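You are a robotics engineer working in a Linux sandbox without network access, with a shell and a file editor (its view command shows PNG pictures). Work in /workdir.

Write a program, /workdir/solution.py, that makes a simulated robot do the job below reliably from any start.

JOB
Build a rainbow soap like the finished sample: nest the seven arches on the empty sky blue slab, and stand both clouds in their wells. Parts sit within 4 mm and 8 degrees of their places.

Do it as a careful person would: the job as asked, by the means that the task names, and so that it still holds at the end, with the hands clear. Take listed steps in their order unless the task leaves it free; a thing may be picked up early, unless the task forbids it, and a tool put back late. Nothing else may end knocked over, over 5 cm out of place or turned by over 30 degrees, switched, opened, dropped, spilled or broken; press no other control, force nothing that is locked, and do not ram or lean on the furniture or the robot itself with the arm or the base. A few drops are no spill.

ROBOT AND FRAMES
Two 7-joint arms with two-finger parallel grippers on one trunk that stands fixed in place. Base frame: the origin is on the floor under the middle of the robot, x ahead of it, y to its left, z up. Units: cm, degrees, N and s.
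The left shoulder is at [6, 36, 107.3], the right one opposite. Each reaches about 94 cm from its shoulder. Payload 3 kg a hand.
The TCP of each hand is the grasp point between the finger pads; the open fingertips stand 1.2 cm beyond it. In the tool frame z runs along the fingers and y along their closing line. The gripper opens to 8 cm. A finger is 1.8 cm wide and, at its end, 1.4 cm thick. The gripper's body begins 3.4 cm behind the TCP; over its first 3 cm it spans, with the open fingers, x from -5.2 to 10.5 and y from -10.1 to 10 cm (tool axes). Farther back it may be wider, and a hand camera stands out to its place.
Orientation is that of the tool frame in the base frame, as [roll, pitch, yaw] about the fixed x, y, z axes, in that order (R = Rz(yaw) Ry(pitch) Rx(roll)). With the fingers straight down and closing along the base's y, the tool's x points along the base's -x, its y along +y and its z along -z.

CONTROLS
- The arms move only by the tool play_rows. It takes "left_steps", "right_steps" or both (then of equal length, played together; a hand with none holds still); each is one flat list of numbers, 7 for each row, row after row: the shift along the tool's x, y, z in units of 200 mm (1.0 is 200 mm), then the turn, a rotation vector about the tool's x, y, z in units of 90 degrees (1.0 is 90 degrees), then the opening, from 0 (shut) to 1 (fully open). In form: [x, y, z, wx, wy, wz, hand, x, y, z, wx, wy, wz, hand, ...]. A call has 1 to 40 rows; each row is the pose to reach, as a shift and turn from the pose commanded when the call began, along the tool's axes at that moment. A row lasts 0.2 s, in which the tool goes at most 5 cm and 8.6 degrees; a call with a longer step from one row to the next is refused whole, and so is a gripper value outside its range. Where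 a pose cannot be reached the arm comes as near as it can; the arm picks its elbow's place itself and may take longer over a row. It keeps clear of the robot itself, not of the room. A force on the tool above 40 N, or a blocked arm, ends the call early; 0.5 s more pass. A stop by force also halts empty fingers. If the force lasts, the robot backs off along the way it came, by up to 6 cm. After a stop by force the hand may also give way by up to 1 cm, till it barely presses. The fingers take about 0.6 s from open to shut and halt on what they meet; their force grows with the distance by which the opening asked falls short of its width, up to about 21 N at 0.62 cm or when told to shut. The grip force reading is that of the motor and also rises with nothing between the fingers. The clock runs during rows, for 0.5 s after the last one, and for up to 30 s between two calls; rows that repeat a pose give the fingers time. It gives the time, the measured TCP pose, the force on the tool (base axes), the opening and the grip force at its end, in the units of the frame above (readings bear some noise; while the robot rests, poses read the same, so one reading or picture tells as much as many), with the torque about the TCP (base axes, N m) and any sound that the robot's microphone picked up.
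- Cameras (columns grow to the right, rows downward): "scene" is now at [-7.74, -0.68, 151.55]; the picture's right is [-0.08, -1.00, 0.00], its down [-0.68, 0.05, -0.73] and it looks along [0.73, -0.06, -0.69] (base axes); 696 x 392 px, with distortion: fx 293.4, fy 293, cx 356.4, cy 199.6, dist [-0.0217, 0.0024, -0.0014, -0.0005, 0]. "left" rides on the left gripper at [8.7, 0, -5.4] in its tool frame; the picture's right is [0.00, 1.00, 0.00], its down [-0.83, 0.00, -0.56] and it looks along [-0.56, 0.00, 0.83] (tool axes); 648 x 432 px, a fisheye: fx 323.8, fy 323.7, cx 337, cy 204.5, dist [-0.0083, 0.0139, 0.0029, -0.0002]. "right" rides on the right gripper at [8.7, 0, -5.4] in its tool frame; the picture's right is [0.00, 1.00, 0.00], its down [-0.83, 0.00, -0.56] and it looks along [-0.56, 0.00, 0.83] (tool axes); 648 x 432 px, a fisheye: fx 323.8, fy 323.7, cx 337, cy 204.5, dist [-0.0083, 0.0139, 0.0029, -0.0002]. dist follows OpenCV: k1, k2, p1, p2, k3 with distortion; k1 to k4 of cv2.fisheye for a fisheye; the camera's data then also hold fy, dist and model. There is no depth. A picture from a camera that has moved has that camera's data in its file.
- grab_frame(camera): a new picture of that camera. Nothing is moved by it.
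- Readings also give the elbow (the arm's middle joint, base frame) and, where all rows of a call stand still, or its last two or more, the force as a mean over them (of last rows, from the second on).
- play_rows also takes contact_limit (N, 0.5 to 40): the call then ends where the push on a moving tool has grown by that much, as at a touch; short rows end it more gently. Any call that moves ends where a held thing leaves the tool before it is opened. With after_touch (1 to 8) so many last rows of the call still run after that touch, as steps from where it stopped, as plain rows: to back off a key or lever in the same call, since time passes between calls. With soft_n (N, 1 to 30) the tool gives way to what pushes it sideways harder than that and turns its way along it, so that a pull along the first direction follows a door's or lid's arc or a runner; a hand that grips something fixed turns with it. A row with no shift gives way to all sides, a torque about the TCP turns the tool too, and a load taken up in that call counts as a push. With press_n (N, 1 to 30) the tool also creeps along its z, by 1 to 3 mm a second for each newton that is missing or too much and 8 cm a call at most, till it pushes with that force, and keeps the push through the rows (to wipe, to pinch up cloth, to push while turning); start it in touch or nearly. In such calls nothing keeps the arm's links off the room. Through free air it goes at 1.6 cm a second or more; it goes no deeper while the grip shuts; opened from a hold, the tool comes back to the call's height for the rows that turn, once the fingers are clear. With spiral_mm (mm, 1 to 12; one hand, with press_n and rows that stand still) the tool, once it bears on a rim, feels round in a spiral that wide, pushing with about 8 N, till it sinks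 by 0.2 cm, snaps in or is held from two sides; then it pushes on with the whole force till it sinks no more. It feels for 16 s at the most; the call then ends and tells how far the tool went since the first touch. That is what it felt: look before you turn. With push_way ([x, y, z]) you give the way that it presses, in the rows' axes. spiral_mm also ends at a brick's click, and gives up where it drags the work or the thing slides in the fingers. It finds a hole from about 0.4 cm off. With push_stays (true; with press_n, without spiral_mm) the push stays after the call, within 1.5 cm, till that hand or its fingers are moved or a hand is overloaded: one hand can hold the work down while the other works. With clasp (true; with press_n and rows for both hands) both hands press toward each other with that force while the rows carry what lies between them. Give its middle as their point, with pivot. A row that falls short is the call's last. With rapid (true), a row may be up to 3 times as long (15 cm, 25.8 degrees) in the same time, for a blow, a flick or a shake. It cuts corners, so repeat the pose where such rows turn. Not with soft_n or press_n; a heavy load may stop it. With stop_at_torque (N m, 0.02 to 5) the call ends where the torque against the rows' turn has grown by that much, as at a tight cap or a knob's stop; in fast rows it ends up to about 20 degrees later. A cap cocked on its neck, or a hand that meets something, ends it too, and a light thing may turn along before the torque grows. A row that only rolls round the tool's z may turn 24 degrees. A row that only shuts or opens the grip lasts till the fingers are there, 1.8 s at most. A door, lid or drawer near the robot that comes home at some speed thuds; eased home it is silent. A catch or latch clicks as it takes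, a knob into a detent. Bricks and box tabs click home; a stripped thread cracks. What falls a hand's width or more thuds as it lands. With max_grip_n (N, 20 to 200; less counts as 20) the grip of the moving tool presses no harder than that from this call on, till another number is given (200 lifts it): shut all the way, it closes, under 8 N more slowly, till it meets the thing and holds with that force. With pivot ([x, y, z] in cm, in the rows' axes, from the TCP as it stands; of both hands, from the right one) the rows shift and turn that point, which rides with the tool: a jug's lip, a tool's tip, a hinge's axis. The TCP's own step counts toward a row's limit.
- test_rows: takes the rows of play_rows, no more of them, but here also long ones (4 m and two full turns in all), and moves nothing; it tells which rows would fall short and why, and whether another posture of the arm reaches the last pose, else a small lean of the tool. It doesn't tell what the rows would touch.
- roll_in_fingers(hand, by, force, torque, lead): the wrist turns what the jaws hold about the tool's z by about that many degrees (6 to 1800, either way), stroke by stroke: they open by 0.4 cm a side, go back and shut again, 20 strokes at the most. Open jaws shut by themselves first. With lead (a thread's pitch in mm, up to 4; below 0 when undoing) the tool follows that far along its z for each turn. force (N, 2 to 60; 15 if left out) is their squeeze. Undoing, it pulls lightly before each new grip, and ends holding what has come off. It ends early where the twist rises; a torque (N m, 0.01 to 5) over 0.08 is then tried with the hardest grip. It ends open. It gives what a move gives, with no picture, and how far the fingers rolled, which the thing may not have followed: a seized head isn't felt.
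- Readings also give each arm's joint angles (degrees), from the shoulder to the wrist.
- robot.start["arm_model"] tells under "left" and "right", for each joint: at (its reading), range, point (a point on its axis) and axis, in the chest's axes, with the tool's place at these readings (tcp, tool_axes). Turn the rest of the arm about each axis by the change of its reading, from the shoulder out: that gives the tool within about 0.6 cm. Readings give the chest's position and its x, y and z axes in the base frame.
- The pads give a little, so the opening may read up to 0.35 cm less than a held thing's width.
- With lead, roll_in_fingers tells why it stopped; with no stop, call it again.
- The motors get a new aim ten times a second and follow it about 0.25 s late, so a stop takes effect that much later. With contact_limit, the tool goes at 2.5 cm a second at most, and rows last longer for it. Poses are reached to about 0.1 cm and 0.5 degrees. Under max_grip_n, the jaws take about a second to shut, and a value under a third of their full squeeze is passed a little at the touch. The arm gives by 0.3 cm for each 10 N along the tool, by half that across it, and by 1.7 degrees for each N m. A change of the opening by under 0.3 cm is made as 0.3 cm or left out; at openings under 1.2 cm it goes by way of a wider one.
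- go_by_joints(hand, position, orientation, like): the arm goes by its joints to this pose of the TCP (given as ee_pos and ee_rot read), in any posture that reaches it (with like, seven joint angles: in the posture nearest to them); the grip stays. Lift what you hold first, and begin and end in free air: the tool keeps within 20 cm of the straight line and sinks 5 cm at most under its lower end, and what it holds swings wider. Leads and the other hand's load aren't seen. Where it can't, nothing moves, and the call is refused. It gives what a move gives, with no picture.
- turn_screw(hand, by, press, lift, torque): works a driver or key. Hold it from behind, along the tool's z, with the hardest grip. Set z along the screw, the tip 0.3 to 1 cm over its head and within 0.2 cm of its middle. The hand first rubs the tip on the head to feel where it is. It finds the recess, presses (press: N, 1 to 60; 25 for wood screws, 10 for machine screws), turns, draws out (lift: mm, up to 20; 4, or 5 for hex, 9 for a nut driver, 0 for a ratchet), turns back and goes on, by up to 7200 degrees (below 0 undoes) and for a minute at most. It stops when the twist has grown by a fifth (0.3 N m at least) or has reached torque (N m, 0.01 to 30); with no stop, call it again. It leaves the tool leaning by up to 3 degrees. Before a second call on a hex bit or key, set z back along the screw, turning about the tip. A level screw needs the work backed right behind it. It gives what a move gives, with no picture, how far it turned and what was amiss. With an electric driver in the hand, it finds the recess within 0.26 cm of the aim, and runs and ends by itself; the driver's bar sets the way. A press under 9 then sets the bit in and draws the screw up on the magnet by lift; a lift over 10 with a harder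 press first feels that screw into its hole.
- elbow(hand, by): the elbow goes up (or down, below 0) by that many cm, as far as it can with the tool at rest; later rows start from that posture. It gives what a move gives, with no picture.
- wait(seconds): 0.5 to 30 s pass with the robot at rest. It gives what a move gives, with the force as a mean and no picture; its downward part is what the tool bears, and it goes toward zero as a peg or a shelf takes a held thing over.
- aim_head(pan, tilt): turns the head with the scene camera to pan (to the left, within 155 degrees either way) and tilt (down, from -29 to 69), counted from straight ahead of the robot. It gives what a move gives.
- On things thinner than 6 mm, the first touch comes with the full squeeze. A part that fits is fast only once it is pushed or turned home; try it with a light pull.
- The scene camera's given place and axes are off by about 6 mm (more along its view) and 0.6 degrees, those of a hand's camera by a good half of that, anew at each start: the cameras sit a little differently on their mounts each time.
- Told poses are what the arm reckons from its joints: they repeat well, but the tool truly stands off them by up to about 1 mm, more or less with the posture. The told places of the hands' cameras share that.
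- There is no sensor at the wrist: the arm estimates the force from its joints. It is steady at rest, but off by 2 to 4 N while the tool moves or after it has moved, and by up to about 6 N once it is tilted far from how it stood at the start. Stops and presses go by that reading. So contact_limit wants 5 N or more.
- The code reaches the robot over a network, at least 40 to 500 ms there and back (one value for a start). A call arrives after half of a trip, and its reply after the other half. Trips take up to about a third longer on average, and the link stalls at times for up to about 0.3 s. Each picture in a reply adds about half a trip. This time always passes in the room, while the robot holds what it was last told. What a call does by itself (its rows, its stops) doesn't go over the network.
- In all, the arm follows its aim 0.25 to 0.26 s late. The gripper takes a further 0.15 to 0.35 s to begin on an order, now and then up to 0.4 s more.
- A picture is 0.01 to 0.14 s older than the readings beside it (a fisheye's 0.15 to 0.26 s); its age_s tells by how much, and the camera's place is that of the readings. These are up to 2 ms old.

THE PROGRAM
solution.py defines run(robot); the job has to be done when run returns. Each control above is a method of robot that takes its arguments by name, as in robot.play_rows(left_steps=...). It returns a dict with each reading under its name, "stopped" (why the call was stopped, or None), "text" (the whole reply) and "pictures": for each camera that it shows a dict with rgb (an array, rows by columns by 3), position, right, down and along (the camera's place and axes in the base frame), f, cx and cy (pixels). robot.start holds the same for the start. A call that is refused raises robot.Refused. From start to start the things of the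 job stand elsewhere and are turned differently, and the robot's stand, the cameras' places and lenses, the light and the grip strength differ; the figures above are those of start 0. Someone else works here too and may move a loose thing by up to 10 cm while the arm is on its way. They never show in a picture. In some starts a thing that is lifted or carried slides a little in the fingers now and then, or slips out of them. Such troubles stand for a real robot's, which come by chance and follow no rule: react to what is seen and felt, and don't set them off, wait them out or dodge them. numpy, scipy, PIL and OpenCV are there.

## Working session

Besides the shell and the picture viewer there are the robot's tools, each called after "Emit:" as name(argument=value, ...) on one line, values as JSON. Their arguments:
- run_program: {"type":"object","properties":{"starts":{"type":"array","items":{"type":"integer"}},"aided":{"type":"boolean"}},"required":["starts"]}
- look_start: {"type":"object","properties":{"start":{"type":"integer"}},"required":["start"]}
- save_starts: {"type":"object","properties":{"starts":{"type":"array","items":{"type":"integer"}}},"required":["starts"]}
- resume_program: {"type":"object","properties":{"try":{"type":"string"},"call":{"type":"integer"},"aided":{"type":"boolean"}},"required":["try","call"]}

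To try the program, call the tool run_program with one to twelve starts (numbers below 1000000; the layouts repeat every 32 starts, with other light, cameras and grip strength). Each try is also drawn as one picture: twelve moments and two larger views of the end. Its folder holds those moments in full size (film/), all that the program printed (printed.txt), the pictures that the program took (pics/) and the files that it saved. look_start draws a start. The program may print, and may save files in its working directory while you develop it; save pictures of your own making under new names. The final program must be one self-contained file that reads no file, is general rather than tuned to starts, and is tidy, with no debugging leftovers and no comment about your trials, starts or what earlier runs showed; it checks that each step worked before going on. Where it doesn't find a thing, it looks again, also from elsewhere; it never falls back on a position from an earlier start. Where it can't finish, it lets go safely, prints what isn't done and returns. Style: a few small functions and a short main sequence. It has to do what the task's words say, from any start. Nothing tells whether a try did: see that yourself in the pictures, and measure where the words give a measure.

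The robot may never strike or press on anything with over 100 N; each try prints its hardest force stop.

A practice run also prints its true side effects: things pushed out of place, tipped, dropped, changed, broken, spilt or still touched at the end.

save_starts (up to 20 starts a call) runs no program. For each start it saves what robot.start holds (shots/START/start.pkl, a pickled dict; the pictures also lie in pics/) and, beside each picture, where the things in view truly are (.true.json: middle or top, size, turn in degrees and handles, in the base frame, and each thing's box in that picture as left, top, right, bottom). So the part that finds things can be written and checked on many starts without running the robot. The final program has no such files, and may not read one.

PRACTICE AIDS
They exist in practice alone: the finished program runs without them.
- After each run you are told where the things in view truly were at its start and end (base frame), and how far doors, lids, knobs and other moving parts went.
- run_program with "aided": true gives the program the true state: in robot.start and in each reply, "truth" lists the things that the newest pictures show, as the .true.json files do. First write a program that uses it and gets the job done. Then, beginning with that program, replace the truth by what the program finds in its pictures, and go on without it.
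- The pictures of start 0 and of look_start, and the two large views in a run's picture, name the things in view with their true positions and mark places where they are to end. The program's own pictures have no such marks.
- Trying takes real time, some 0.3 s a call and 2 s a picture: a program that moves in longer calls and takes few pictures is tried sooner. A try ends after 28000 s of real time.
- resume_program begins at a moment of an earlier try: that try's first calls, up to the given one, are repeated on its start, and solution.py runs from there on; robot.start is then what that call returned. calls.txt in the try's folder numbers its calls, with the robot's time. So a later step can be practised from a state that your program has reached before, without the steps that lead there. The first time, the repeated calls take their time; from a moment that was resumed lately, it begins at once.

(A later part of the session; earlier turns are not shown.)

View /workdir/v/a.png

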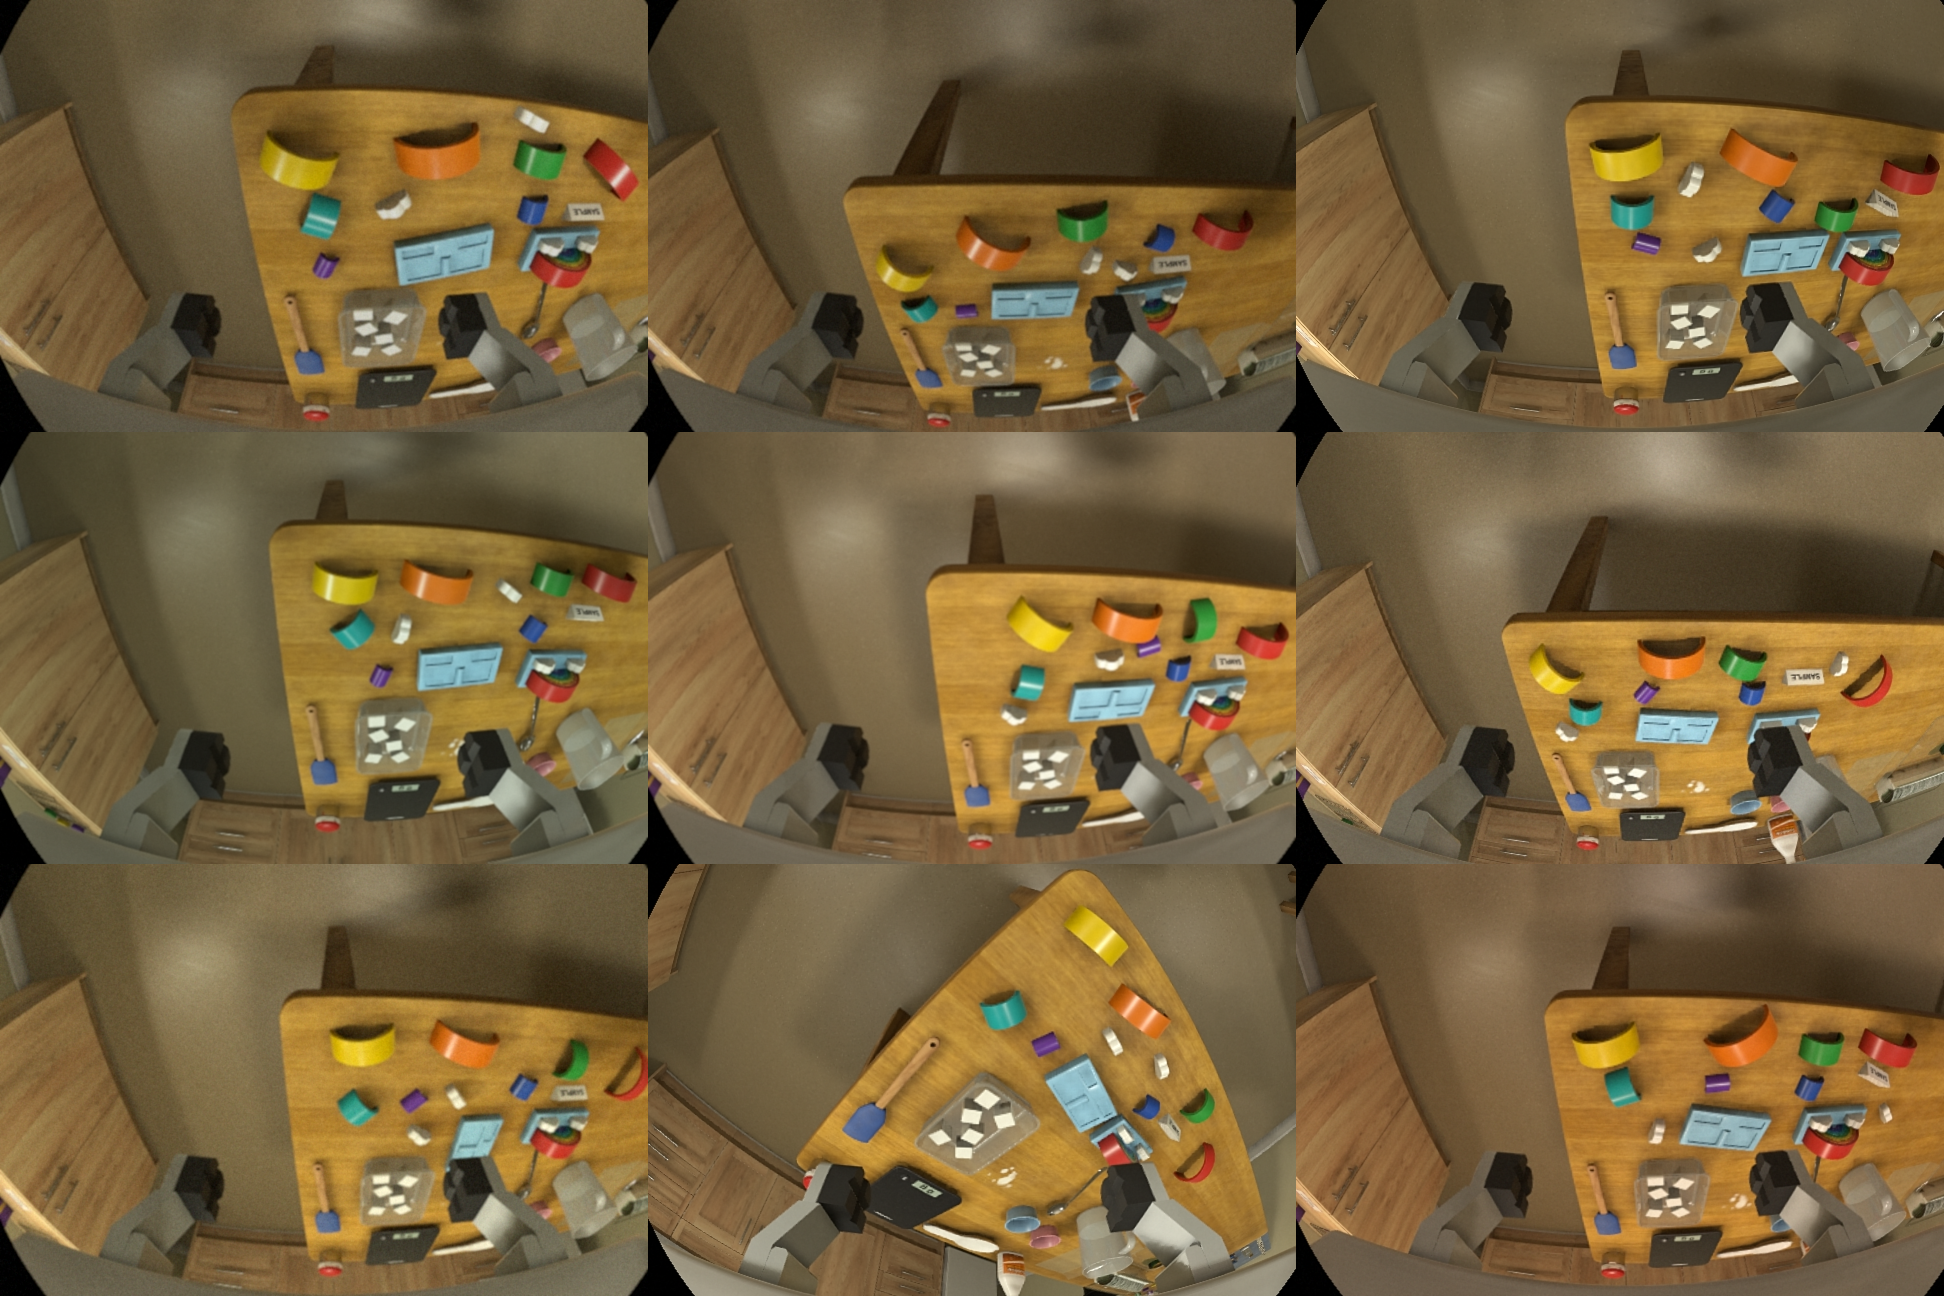

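View /workdir/v/b.png

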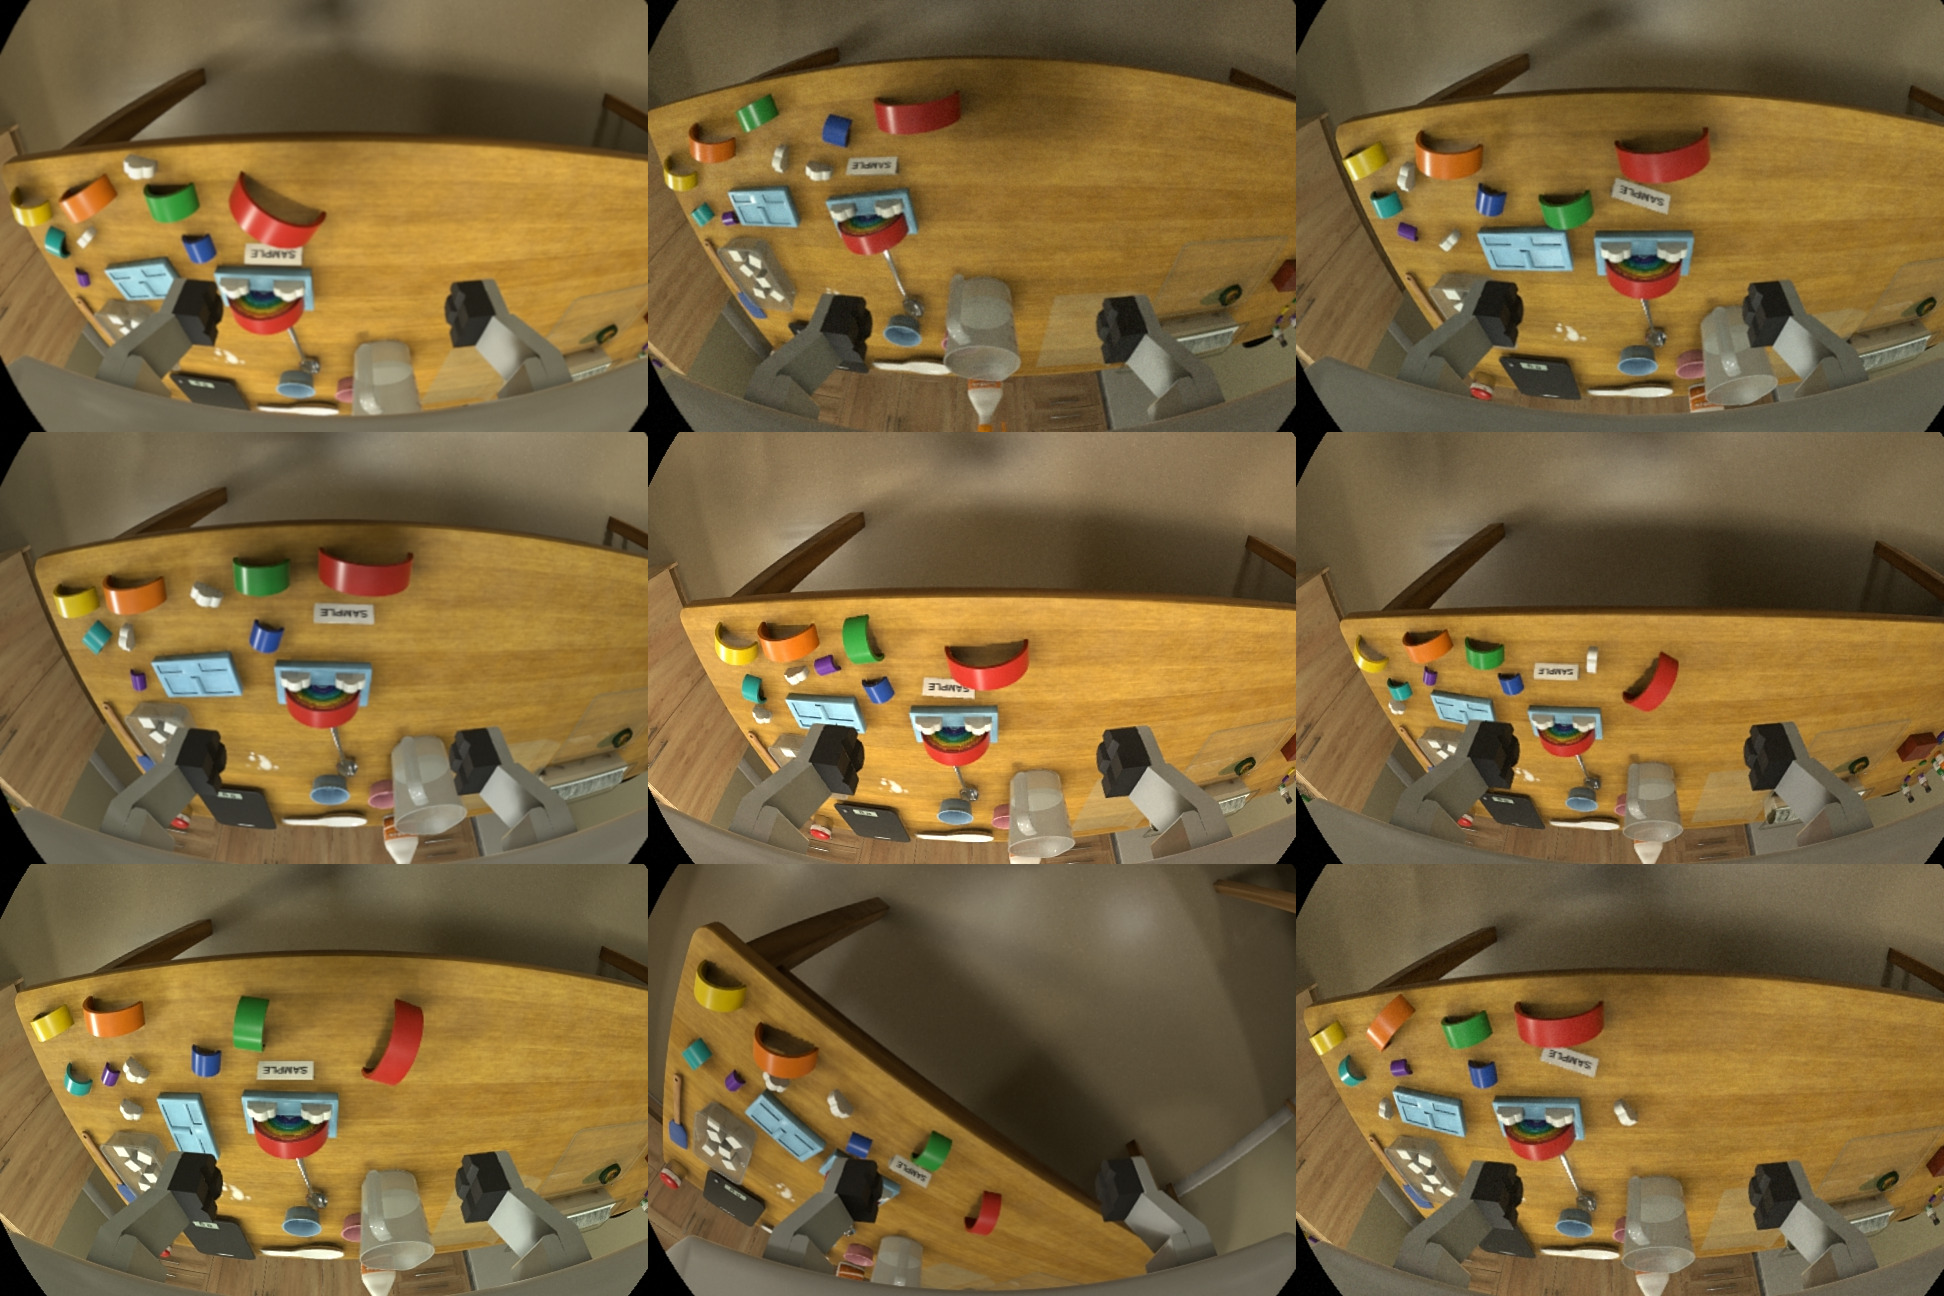

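```bash
cd /workdir; cat > solution.py <<'E'
import numpy as np, pickle
from scipy.spatial.transform import Rotation as Rot
def down(yaw,lean=0):
    return Rot.from_euler('z',yaw,degrees=True).as_matrix()@Rot.from_euler('y',-lean,degrees=True).as_matrix()@np.diag([-1.,1,-1])
class Arm:
    def __init__(s,robot,name):
        s.robot,s.name=robot,name
        s.p=np.array(robot.start[name+'_ee_pos']); s.R=Rot.from_euler('xyz',robot.start[name+'_ee_rot'],degrees=True).as_matrix(); s.g=1
    def go(s,p,R,**k):
        p=np.array(p,float)
        d=s.R.T@(p-s.p); w=Rot.from_matrix(s.R.T@R).as_rotvec(degrees=True)
        n=int(max(np.linalg.norm(d)/4,np.linalg.norm(w)/8))+1
        rows=[list(d*i/n/20)+list(w*i/n/90)+[s.g] for i in range(1,n+1)]
        rows+= [rows[-1]]*2
        r=s.robot.play_rows(**{s.name+'_steps':[float(x) for row in rows for x in row]},**k)
        s.p,s.R=p,R
        print(p,r['text'])
        print(list(r['pictures']))
        return r
def run(robot):
    L,R=Arm(robot,'left'),Arm(robot,'right')
    shots=[]
    def shot(a,p,Rm):
        a.go(p,Rm); r=robot.grab_frame(camera=a.name); shots.append(r)
    L.go([55,35,108],down(0))
    shot(R,[79.5,-0.8,90],down(0))
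    shot(R,[79.5,-0.8,82],down(0))
    shot(R,[84.5,-0.8,84],down(0,-25))
    shot(R,[79.5,-0.8,82],down(60))
    shot(R,[79.5,-0.8,82],down(-60))
    shot(R,[80.4,-17.8,84],down(0))
    shot(R,[80.4,-17.8,80.5],down(0))
    shot(R,[80.4,-17.8,80.5],down(60))
    shot(R,[72,-20,88],down(0))
    shot(R,[63,-23.7,83],down(0))
    R.go([57,-35,105],down(0))
    shot(L,[80.2,15.4,92],down(0))
    shot(L,[80.2,15.4,85],down(0))
    shot(L,[76,15.4,84.5],down(0,15))
    shot(L,[80.2,15.4,85],down(-70))
    shot(L,[84.2,15.4,88],down(0,-25))
    print(shots[0]['text'])
    pickle.dump(shots,open('shots.pkl','wb'))
E
```

```text
(no output)
```

Emit:
run_program(starts=[0], aided=true)

```text
start 0: the program ran to its end; ended at 36 s after 32 calls; force stops 1, the hardest at 40 N; side effects: none; picture: runs/004_start0/film.png
truly, at the start (base frame, cm): sky blue soap slab middle [79.5, -0.8, 77.1], turned -93.0 degrees; purple soap arch middle [75.7, -13.8, 76.7], turned 26.0 degrees; blue soap arch middle [70.8, 7.3, 77.0], turned 107.0 degrees; teal soap arch middle [69.4, -22.1, 77.4], turned -88.0 degrees; green soap arch middle [64.7, 6.3, 77.7], turned -86.0 degrees; yellow soap arch middle [62.9, -23.7, 78.0], turned 67.0 degrees; orange soap arch middle [63.7, -7.5, 78.4], turned -92.0 degrees; red soap arch middle [66.2, 20.5, 78.7], turned -111.0 degrees; soap cloud middle [72.0, -5.2, 77.3], turned 177.0 degrees; soap cloud middle [80.4, -17.8, 77.3], turned 88.0 degrees; sample sign middle [72.9, 17.7, 77.1], turned -92.0 degrees; finished rainbow soap middle [80.2, 15.4, 79.4], turned -86.0 degrees
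truly, at the end (base frame, cm): sky blue soap slab middle [79.5, -0.8, 77.1], turned -93.0 degrees; purple soap arch middle [75.7, -13.8, 76.7], turned 26.0 degrees; blue soap arch middle [70.8, 7.3, 77.0], turned 107.0 degrees; teal soap arch middle [69.4, -22.1, 77.4], turned -88.0 degrees; green soap arch middle [64.7, 6.3, 77.7], turned -86.0 degrees; yellow soap arch middle [62.9, -23.7, 78.0], turned 67.0 degrees; orange soap arch middle [63.7, -7.5, 78.4], turned -92.0 degrees; red soap arch middle [66.2, 20.5, 78.7], turned -111.0 degrees; soap cloud middle [72.0, -5.2, 77.3], turned 177.0 degrees; soap cloud middle [80.4, -17.8, 77.3], turned 88.0 degrees; finished rainbow soap middle [80.2, 15.4, 79.4], turned -86.0 degrees; sample sign middle [72.9, 17.7, 77.1], turned -92.0 degrees; spoon middle [95.5, 18.0, 76.9], turned 12.0 degrees; pouring jug middle [97.5, 32.0, 83.2], turned -155.0 degrees; soap base cube middle [90.0, -11.1, 77.8], turned -28.0 degrees; blue bar mould middle [109.5, 16.0, 77.7], turned 0.0 degrees
95.4, -9.8, 28.3, 24.8]
left_elbow: [32.21, 28.21, 125.19]
right_ee_pos: [89.54, -22.01, 113.38]
right_ee_rot: [-155.5, 1.7, -91.3]
right_ft_force: [0.3, 1.5, 1.3]
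right_mean force: [0.51, 1.38, 1.3]
right_ft_torque: [0.07, -0.25, 0.03]
right_gripper_width: 8.01
right_finger_force: 0.0
right_joint angles: [6.7, 50.5, 8.1, 40.7, -10.6, 64.8, -75.4]
right_elbow: [35.2, -31.4, 121.11]
left joints allow a turn about the tool's z of: [260.0, -130.0]
chest position: [-0.0, -0.03, 107.29]
chest axes: [[1.0, 0.0, 0.0], [0.0, 1.0, 0.0], [0.0, 0.0, 1.0]]
head pan, tilt: [-4.5, 43.3]
stops so far: 1, the hardest at 40 N
[]
[80.2 15.4 85. ] time: 33.9
left_ee_pos: [80.23, 15.4, 84.96]
left_ee_rot: [-179.7, 0.1, 110.1]
left_ft_force: [0.4, -0.9, 0.5]
left_mean force: [0.38, -0.83, 0.77]
left_ft_torque: [0.14, 0.13, -0.12]
left_gripper_width: 8.01
left_finger_force: 0.0
left_joint angles: [4.7, 58.1, 17.6, 63.1, -16.7, 61.2, -47.5]
left_elbow: [36.7, 30.99, 117.29]
right_ee_pos: [89.55, -22.02, 113.39]
right_ee_rot: [-155.5, 1.7, -91.3]
right_ft_force: [0.4, 0.1, 0.3]
right_mean force: [0.39, -0.03, 0.24]
right_ft_torque: [-0.07, -0.12, 0.17]
right_gripper_width: 8.01
right_finger_force: 0.1
right_joint angles: [6.7, 50.6, 8.1, 40.7, -10.6, 64.9, -75.4]
right_elbow: [35.29, -31.4, 121.11]
left joints allow a turn about the tool's z of: [170.0, -180.0]
chest position: [-0.0, -0.03, 107.29]
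chest axes: [[1.0, 0.0, 0.0], [0.0, 1.0, 0.0], [0.0, 0.0, 1.0]]
head pan, tilt: [-4.5, 43.3]
stops so far: 1, the hardest at 40 N
[]
[84.2 15.4 88. ] time: 35.5
left_ee_pos: [81.17, 15.37, 85.85]
left_ee_rot: [-176.8, -7.0, 129.8]
left_ft_force: [0.1, -0.5, -0.1]
left_ft_torque: [0.03, 0.1, -0.14]
left_gripper_width: 8.01
left_finger_force: 0.0
left_joint angles: [12.6, 76.3, 11.8, 25.3, -12.7, 86.5, -32.1]
left_elbow: [37.5, 27.2, 107.0]
left hand out of reach, approached as far as the arm can: row 4 (row 4: the arm is stretched; short by 0.7 cm and 8.0 degrees)
right_ee_pos: [89.54, -22.02, 113.4]
right_ee_rot: [-155.5, 1.7, -91.3]
right_ft_force: [0.3, -0.2, 0.1]
right_ft_torque: [0.12, -0.25, 0.19]
right_gripper_width: 8.01
right_finger_force: 0.0
right_joint angles: [6.7, 50.5, 8.1, 40.7, -10.6, 64.9, -75.4]
right_elbow: [35.29, -31.4, 121.11]
left joints allow a turn about the tool's z of: [180.0, -150.0]
chest position: [-0.0, -0.03, 107.29]
chest axes: [[1.0, 0.0, 0.0], [0.0, 1.0, 0.0], [0.0, 0.0, 1.0]]
head pan, tilt: [-4.5, 43.3]
stops so far: 1, the hardest at 40 N
[]
taken
```

```bash
cd /workdir; ls runs/004_start0 runs/004_start0/pics; cat runs/004_start0/calls.txt | cut -c1-200; grep -vE "ft_|elbow|chest|head pan|finger_force|gripper_width|mean force|stops so far|^\[\]" runs/004_start0/printed.txt | cut -c1-220 | head -120
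```

```text
runs/004_start0:
calls.txt
film
film.png
pics
printed.txt
shots.pkl
solution.py

runs/004_start0/pics:
000_left.json
000_left.png
000_right.json
000_right.png
000_scene.json
000_scene.png
003_right.json
003_right.png
006_right.json
006_right.png
008_right.json
008_right.png
010_right.json
010_right.png
013_right.json
013_right.png
015_right.json
015_right.png
017_right.json
017_right.png
020_right.json
020_right.png
022_right.json
022_right.png
024_right.json
024_right.png
028_left.json
028_left.png
030_left.json
030_left.png
033_left.json
033_left.png
035_left.json
035_left.png
037_left.json
037_left.png
1 1.6 s play_rows
2 4.5 s play_rows
3 4.6 s grab_frame
4 6.3 s play_rows
5 6.4 s grab_frame
6 7.2 s play_rows
7 7.3 s grab_frame
8 10.2 s play_rows
9 10.3 s grab_frame
10 11.6 s play_rows
11 11.7 s grab_frame
12 13.9 s play_rows
13 14.1 s grab_frame
14 15.2 s play_rows
15 15.3 s grab_frame
16 18.0 s play_rows
17 18.1 s grab_frame
18 20.7 s play_rows
19 20.8 s grab_frame
20 22.4 s play_rows
21 22.5 s grab_frame
22 25.0 s play_rows
23 27.8 s play_rows
24 27.9 s grab_frame
25 29.4 s play_rows
26 29.5 s grab_frame
27 30.9 s play_rows
28 31.0 s grab_frame
29 33.9 s play_rows
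30 34.0 s grab_frame
31 35.5 s play_rows
32 35.8 s grab_frame
[ 55.  35. 108.] time: 1.6
right_ee_pos: [57.53, -24.33, 109.02]
right_ee_rot: [180.0, 0.0, 180.0]
right_joint angles: [7.5, -4.1, 5.1, 120.5, 0.4, 63.6, 12.4]
left joints allow a turn about the tool's z of: [210.0, -120.0]
[79.5 -0.8 90. ] time: 4.5
right_ee_pos: [78.81, -1.41, 90.39]
right_ee_rot: [180.0, -0.1, 180.0]
right_joint angles: [24.0, 72.5, 5.2, 26.5, -5.0, 81.1, 26.3]
right hand out of reach, approached as far as the arm can: row 10 (row 10: the arm is stretched; short by 1.0 cm and 0.0 degrees)
right joints allow a turn about the tool's z of: [90.0, -240.0]
[79.5 -0.8 82. ] time: 6.3
right_ee_pos: [78.8, -1.45, 82.45]
right_ee_rot: [180.0, 0.0, 180.0]
right_joint angles: [24.8, 77.6, 2.0, 28.6, -2.0, 73.8, 25.8]
right joints allow a turn about the tool's z of: [90.0, -240.0]
[84.5 -0.8 84. ] time: 7.2
right_ee_pos: [78.81, -1.46, 82.47]
right_ee_rot: [180.0, 0.0, 180.0]
right_joint angles: [24.8, 77.6, 2.0, 28.6, -2.0, 73.8, 25.8]
right hand out of reach, approached as far as the arm can: row 1 (row 1: the arm is stretched; short by 1.4 cm and 6.0 degrees)
right joints allow a turn about the tool's z of: [90.0, -240.0]
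[79.5 -0.8 82. ] time: 10.2
right_ee_pos: [75.28, -1.13, 79.22]
right_ee_rot: [-158.4, 13.1, -117.9]
right_joint angles: [27.7, 54.5, -1.5, 84.2, -27.2, 20.4, -8.7]
right joints allow a turn about the tool's z of: [170.0, -220.0]
[79.5 -0.8 82. ] time: 11.6
right_ee_pos: [75.09, -1.42, 78.92]
right_ee_rot: [-162.6, 17.2, -131.6]
right_joint angles: [29.1, 54.5, -3.3, 84.8, -22.8, 20.3, 2.1]
right joints allow a turn about the tool's z of: [160.0, -230.0]
stopped in row 4 (right hand): the force on the tool passed its limit at 40 N (the readings are from after the stop); the commanded pose is now the measured one
[ 80.4 -17.8  84. ] time: 13.9
right_ee_pos: [84.71, 2.29, 85.08]
right_ee_rot: [-155.5, 1.6, -91.5]
right_joint angles: [26.1, 82.3, 6.1, 23.6, -19.9, 52.7, -53.4]
right hand out of reach, approached as far as the arm can: row 6 (row 6: the arm is stretched; short by 0.9 cm and 3.0 degrees)
right joints allow a turn about the tool's z of: [180.0, -160.0]
[ 80.4 -17.8  80.5] time: 15.2
right_ee_pos: [84.63, 2.37, 84.68]
right_ee_rot: [-155.6, 1.6, -91.5]
right_joint angles: [26.1, 81.6, 5.8, 25.4, -19.7, 51.8, -53.0]
right hand out of reach, approached as far as the arm can: row 1 (row 1: the arm is stretched; short by 3.3 cm and 0.0 degrees)
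right joints allow a turn about the tool's z of: [170.0, -160.0]
[ 80.4 -17.8  80.5] time: 18.0
right_ee_pos: [84.63, 2.29, 84.65]
right_ee_rot: [-165.5, -20.1, -34.4]
right_joint angles: [24.2, 78.7, 10.1, 31.1, -25.0, 49.5, -111.0]
right joints allow a turn about the tool's z of: [230.0, -100.0]
[ 72. -20.  88.] time: 20.7
right_ee_pos: [83.31, -6.27, 92.12]
right_ee_rot: [-155.5, 1.7, -91.4]
right_joint angles: [20.0, 50.8, 2.7, 70.8, -16.8, 36.2, -55.4]
right joints allow a turn about the tool's z of: [200.0, -170.0]
[ 63.  -23.7  83. ] time: 22.4
right_ee_pos: [88.55, -15.34, 88.9]
right_ee_rot: [-155.5, 1.7, -91.3]
right_joint angles: [11.6, 59.2, 4.8, 61.0, -14.5, 36.5, -65.3]
right joints allow a turn about the tool's z of: [210.0, -150.0]
[ 57. -35. 105.] time: 25.0
right_ee_pos: [89.56, -22.02, 113.36]
right_ee_rot: [-155.5, 1.7, -91.3]
right_joint angles: [6.7, 50.7, 8.1, 40.4, -10.6, 65.0, -75.4]
right joints allow a turn about the tool's z of: [200.0, -140.0]
[80.2 15.4 92. ] time: 27.8
right_ee_pos: [89.58, -22.02, 113.37]
right_ee_rot: [-155.5, 1.7, -91.3]
right_joint angles: [6.7, 50.8, 8.1, 40.3, -10.6, 65.0, -75.4]
left joints allow a turn about the tool's z of: [240.0, -110.0]
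[80.2 15.4 85. ] time: 29.4
right_ee_pos: [89.55, -22.02, 113.38]
right_ee_rot: [-155.5, 1.7, -91.3]
right_joint angles: [6.7, 50.6, 8.1, 40.7, -10.6, 64.9, -75.4]
left joints allow a turn about the tool's z of: [240.0, -110.0]
[76.  15.4 84.5] time: 30.9
right_ee_pos: [89.54, -22.01, 113.38]
right_ee_rot: [-155.5, 1.7, -91.3]
right_joint angles: [6.7, 50.5, 8.1, 40.7, -10.6, 64.8, -75.4]
left joints allow a turn about the tool's z of: [260.0, -130.0]
[80.2 15.4 85. ] time: 33.9
right_ee_pos: [89.55, -22.02, 113.39]
right_ee_rot: [-155.5, 1.7, -91.3]
right_joint angles: [6.7, 50.6, 8.1, 40.7, -10.6, 64.9, -75.4]
left joints allow a turn about the tool's z of: [170.0, -180.0]
[84.2 15.4 88. ] time: 35.5
left hand out of reach, approached as far as the arm can: row 4 (row 4: the arm is stretched; short by 0.7 cm and 8.0 degrees)
right_ee_pos: [89.54, -22.02, 113.4]
right_ee_rot: [-155.5, 1.7, -91.3]
right_joint angles: [6.7, 50.5, 8.1, 40.7, -10.6, 64.9, -75.4]
left joints allow a turn about the tool's z of: [180.0, -150.0]
taken
```

View /workdir/runs/004_start0/film.png

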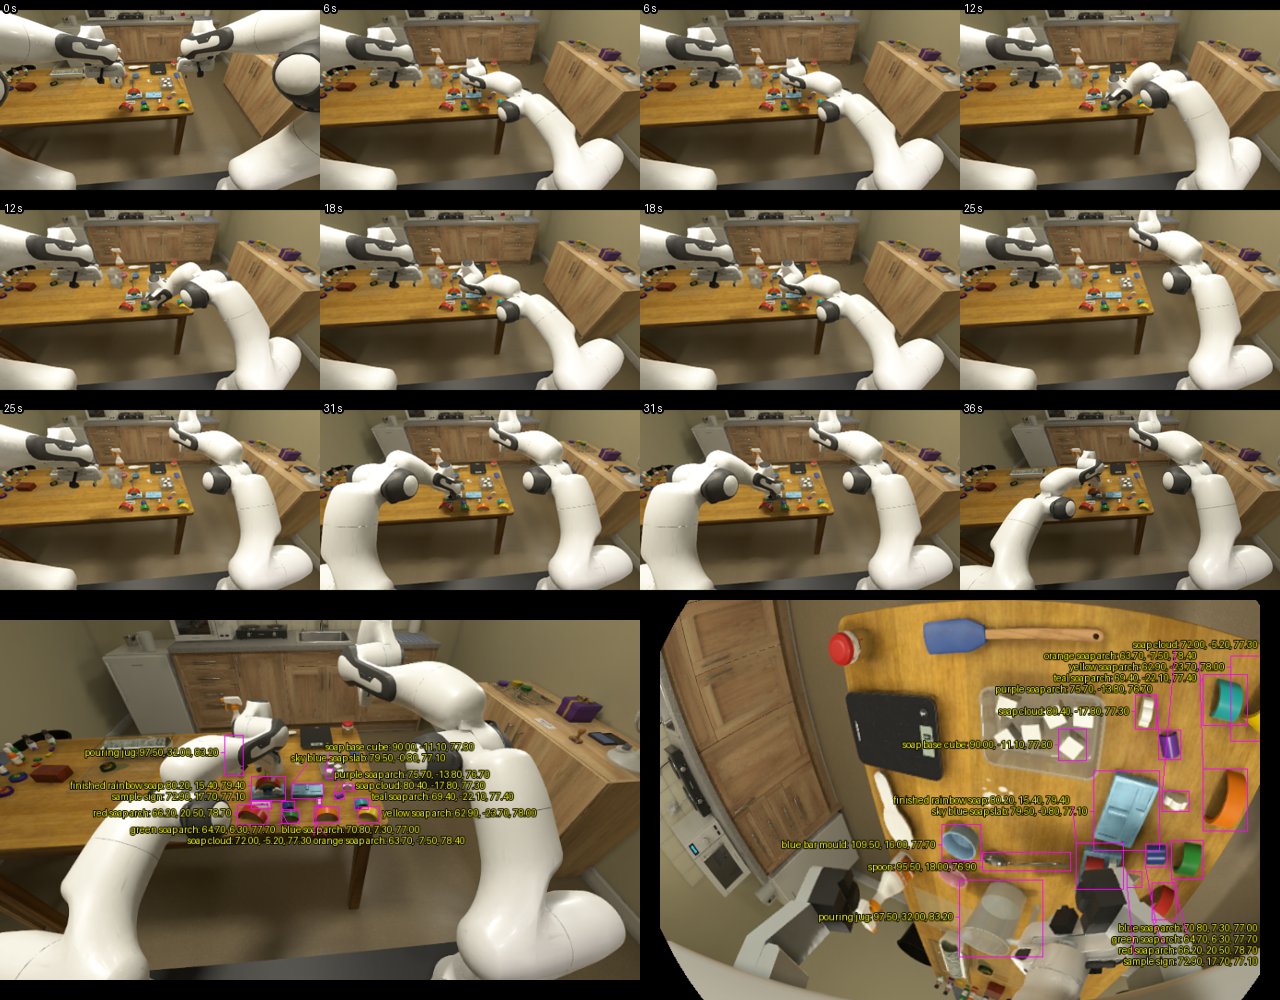

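```bash
cd /workdir; cat > m2.py <<'E'
import cv2,sys,numpy as np
out,cols,sc=sys.argv[1],int(sys.argv[2]),float(sys.argv[3])
ims=[]
for f in sys.argv[4:]:
    im=cv2.imread(f); im=cv2.resize(im,(int(648*sc),int(432*sc)),interpolation=cv2.INTER_CUBIC if sc>1 else cv2.INTER_AREA)
    cv2.putText(im,f.split('/')[-1],(5,15),0,0.5,(255,255,255),1); ims.append(im)
while len(ims)%cols: ims.append(ims[0]*0)
cv2.imwrite(out,np.vstack([np.hstack(ims[i:i+cols]) for i in range(0,len(ims),cols)]))
E
P=runs/004_start0/pics; python3 m2.py v/a.png 2 1.5 $P/006_right.png $P/010_right.png $P/030_left.png $P/035_left.png
```

```text
(no output)
```

View /workdir/v/a.png

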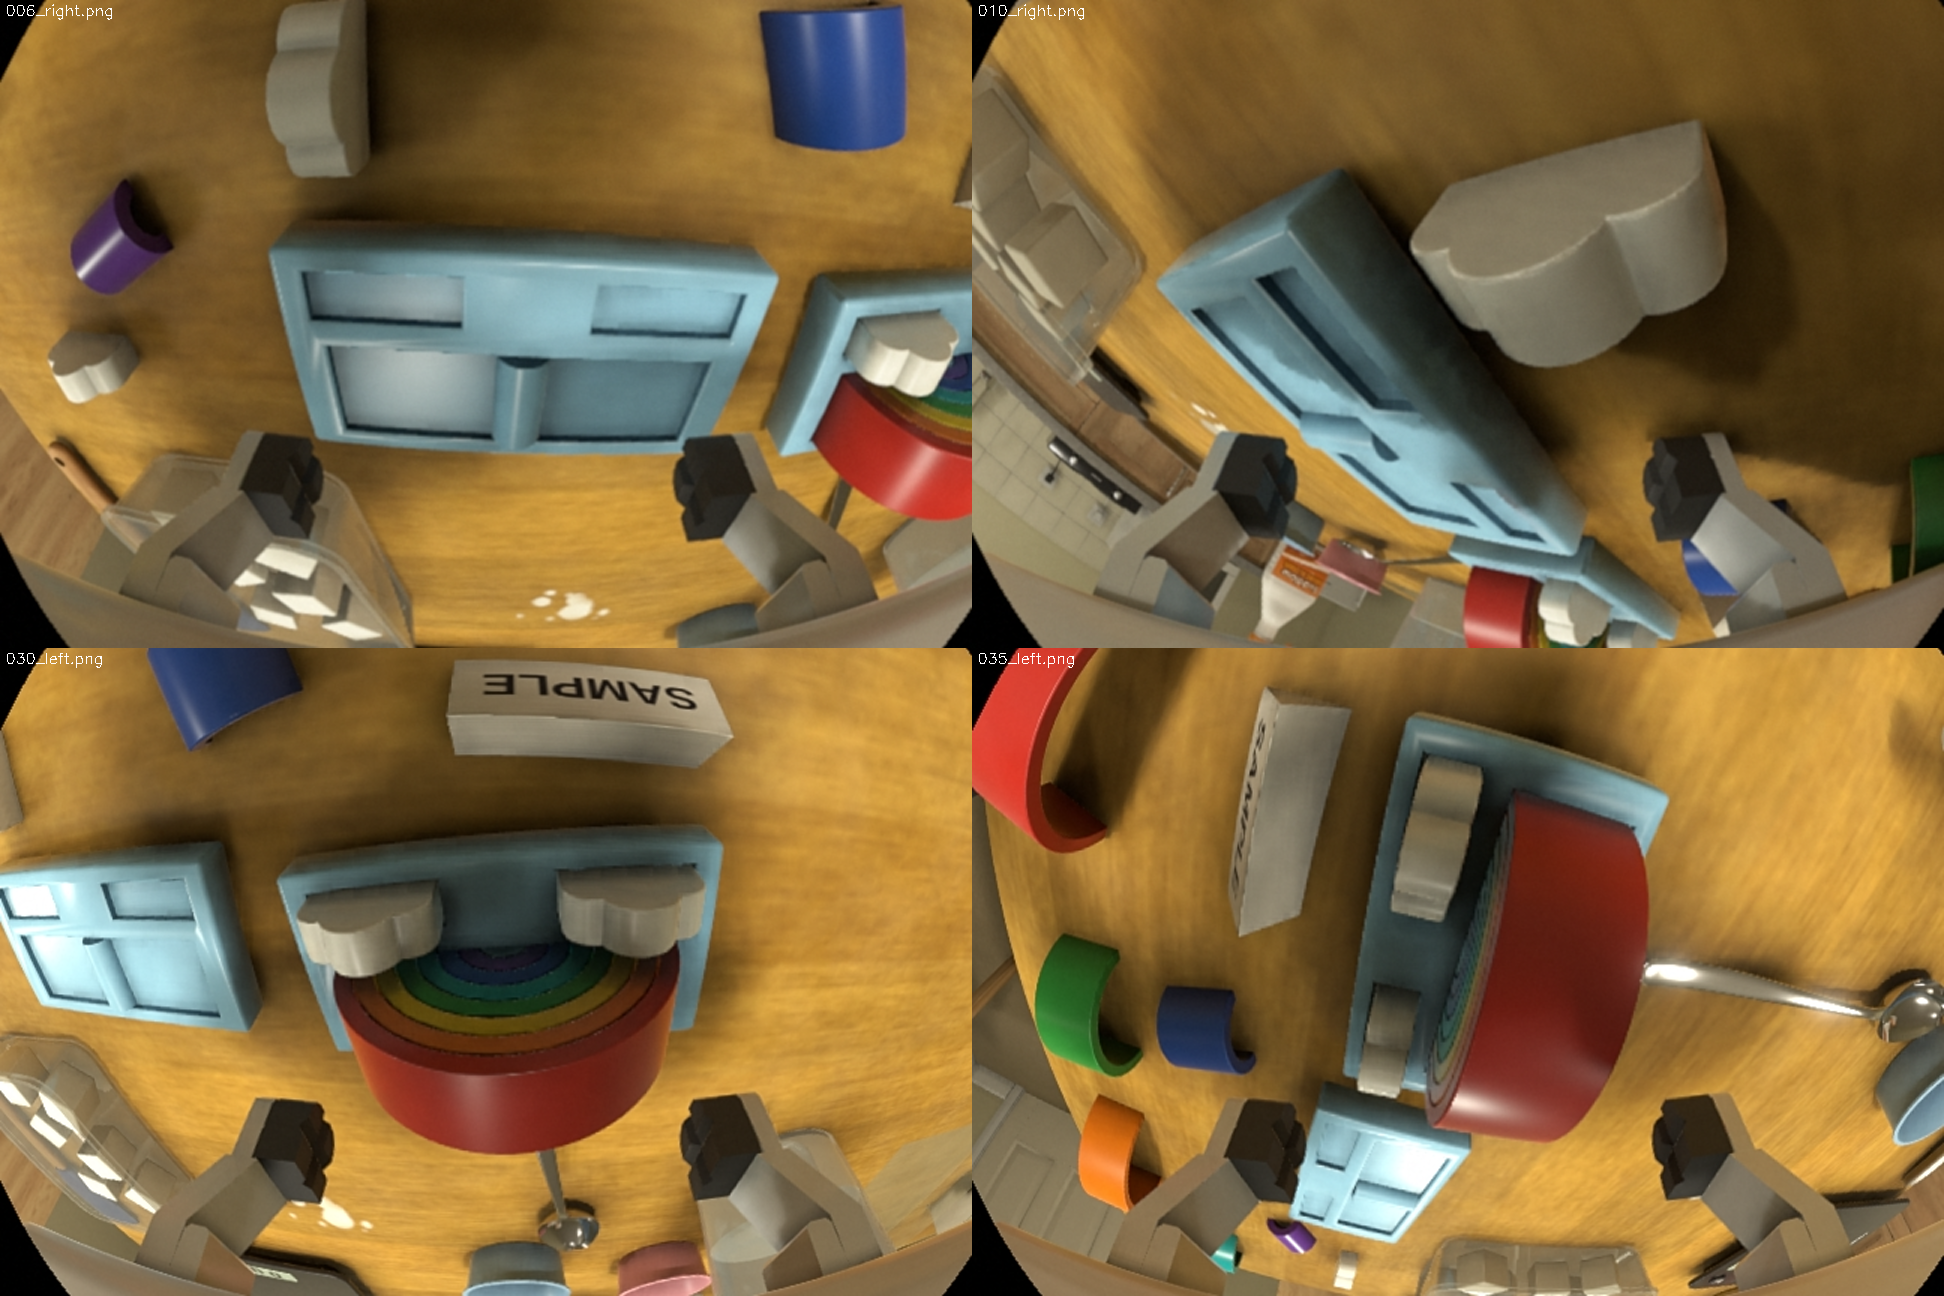

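```bash
cd /workdir; cat > cam.py <<'E'
import cv2,json,numpy as np
def load(f):
    f=f.replace('.png','')
    p=json.load(open(f+'.json'))
    for k in ('position','right','down','along','dist'): p[k]=np.array(p[k],float)
    p['rgb']=cv2.imread(f+'.png')[:,:,::-1].copy()
    return p
def project(p,P):
    d=np.asarray(P,float)-p['position']
    x,y,z=d@p['right'],d@p['down'],d@p['along']
    k=p['dist']
    if p['model']=='fisheye':
        r=np.hypot(x,y)+1e-12; t=np.arctan2(r,z); t2=t*t
        s=t*(1+t2*(k[0]+t2*(k[1]+t2*(k[2]+t2*k[3]))))/r
        return np.stack([p['cx']+p['f']*x*s,p['cy']+p['fy']*y*s],-1)
    x,y=x/z,y/z; r2=x*x+y*y; s=1+r2*(k[0]+r2*(k[1]+r2*k[4]))
    return np.stack([p['cx']+p['f']*(x*s+2*k[2]*x*y+k[3]*(r2+2*x*x)),p['cy']+p['fy']*(y*s+k[2]*(r2+2*y*y)+2*k[3]*x*y)],-1)
def rect(p,o,u,v,ur,vr,sc=60,grid=True):
    o,u,v=map(np.array,(o,u,v))
    a=np.arange(ur[0],ur[1],1/sc); b=np.arange(vr[1],vr[0],-1/sc)
    P=o+a[None,:,None]*u+b[:,None,None]*v
    uv=project(p,P).astype(np.float32)
    im=cv2.remap(p['rgb'][:,:,::-1].copy(),uv[...,0],uv[...,1],cv2.INTER_CUBIC)
    if grid:
        for i in range(int(np.ceil(ur[0])),int(ur[1])+1):
            x=int((i-ur[0])*sc); cv2.putText(im,str(i),(x,12),0,0.4,(255,255,255),1)
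            for j in range(int(np.ceil(vr[0])),int(vr[1])+1):
                y=int((vr[1]-j)*sc); cv2.drawMarker(im,(x,y),(255,0,255),0,7,1); cv2.putText(im,str(j),(0,y),0,0.4,(255,255,255),1)
    return im
def ax(yaw):
    a=np.radians(yaw); return np.array([np.cos(a),np.sin(a),0]),np.array([-np.sin(a),np.cos(a),0])
Z=np.array([0,0,1.])
E
cat > t.py <<'E'
from cam import *
P='runs/004_start0/pics/'
u,v=ax(-93)
a=rect(load(P+'006_right'),[79.5,-.8,77.7],u,v,(-8,8),(-5,5))
b=rect(load(P+'003_right'),[79.5,-.8,77.7],u,v,(-8,8),(-5,5))
u,v=ax(-86)
o=np.array([80.2,15.4,76])
c=rect(load(P+'033_left'),o-0.5*v,u,Z,(-8,8),(-1,9))
d=rect(load(P+'033_left'),o-2.9*v,u,Z,(-8,8),(-1,9))
cv2.imwrite('v/a.png',np.vstack([np.hstack([a,b]),np.hstack([c,d])]))
E
python3 t.py
```

```text
(no output)
```

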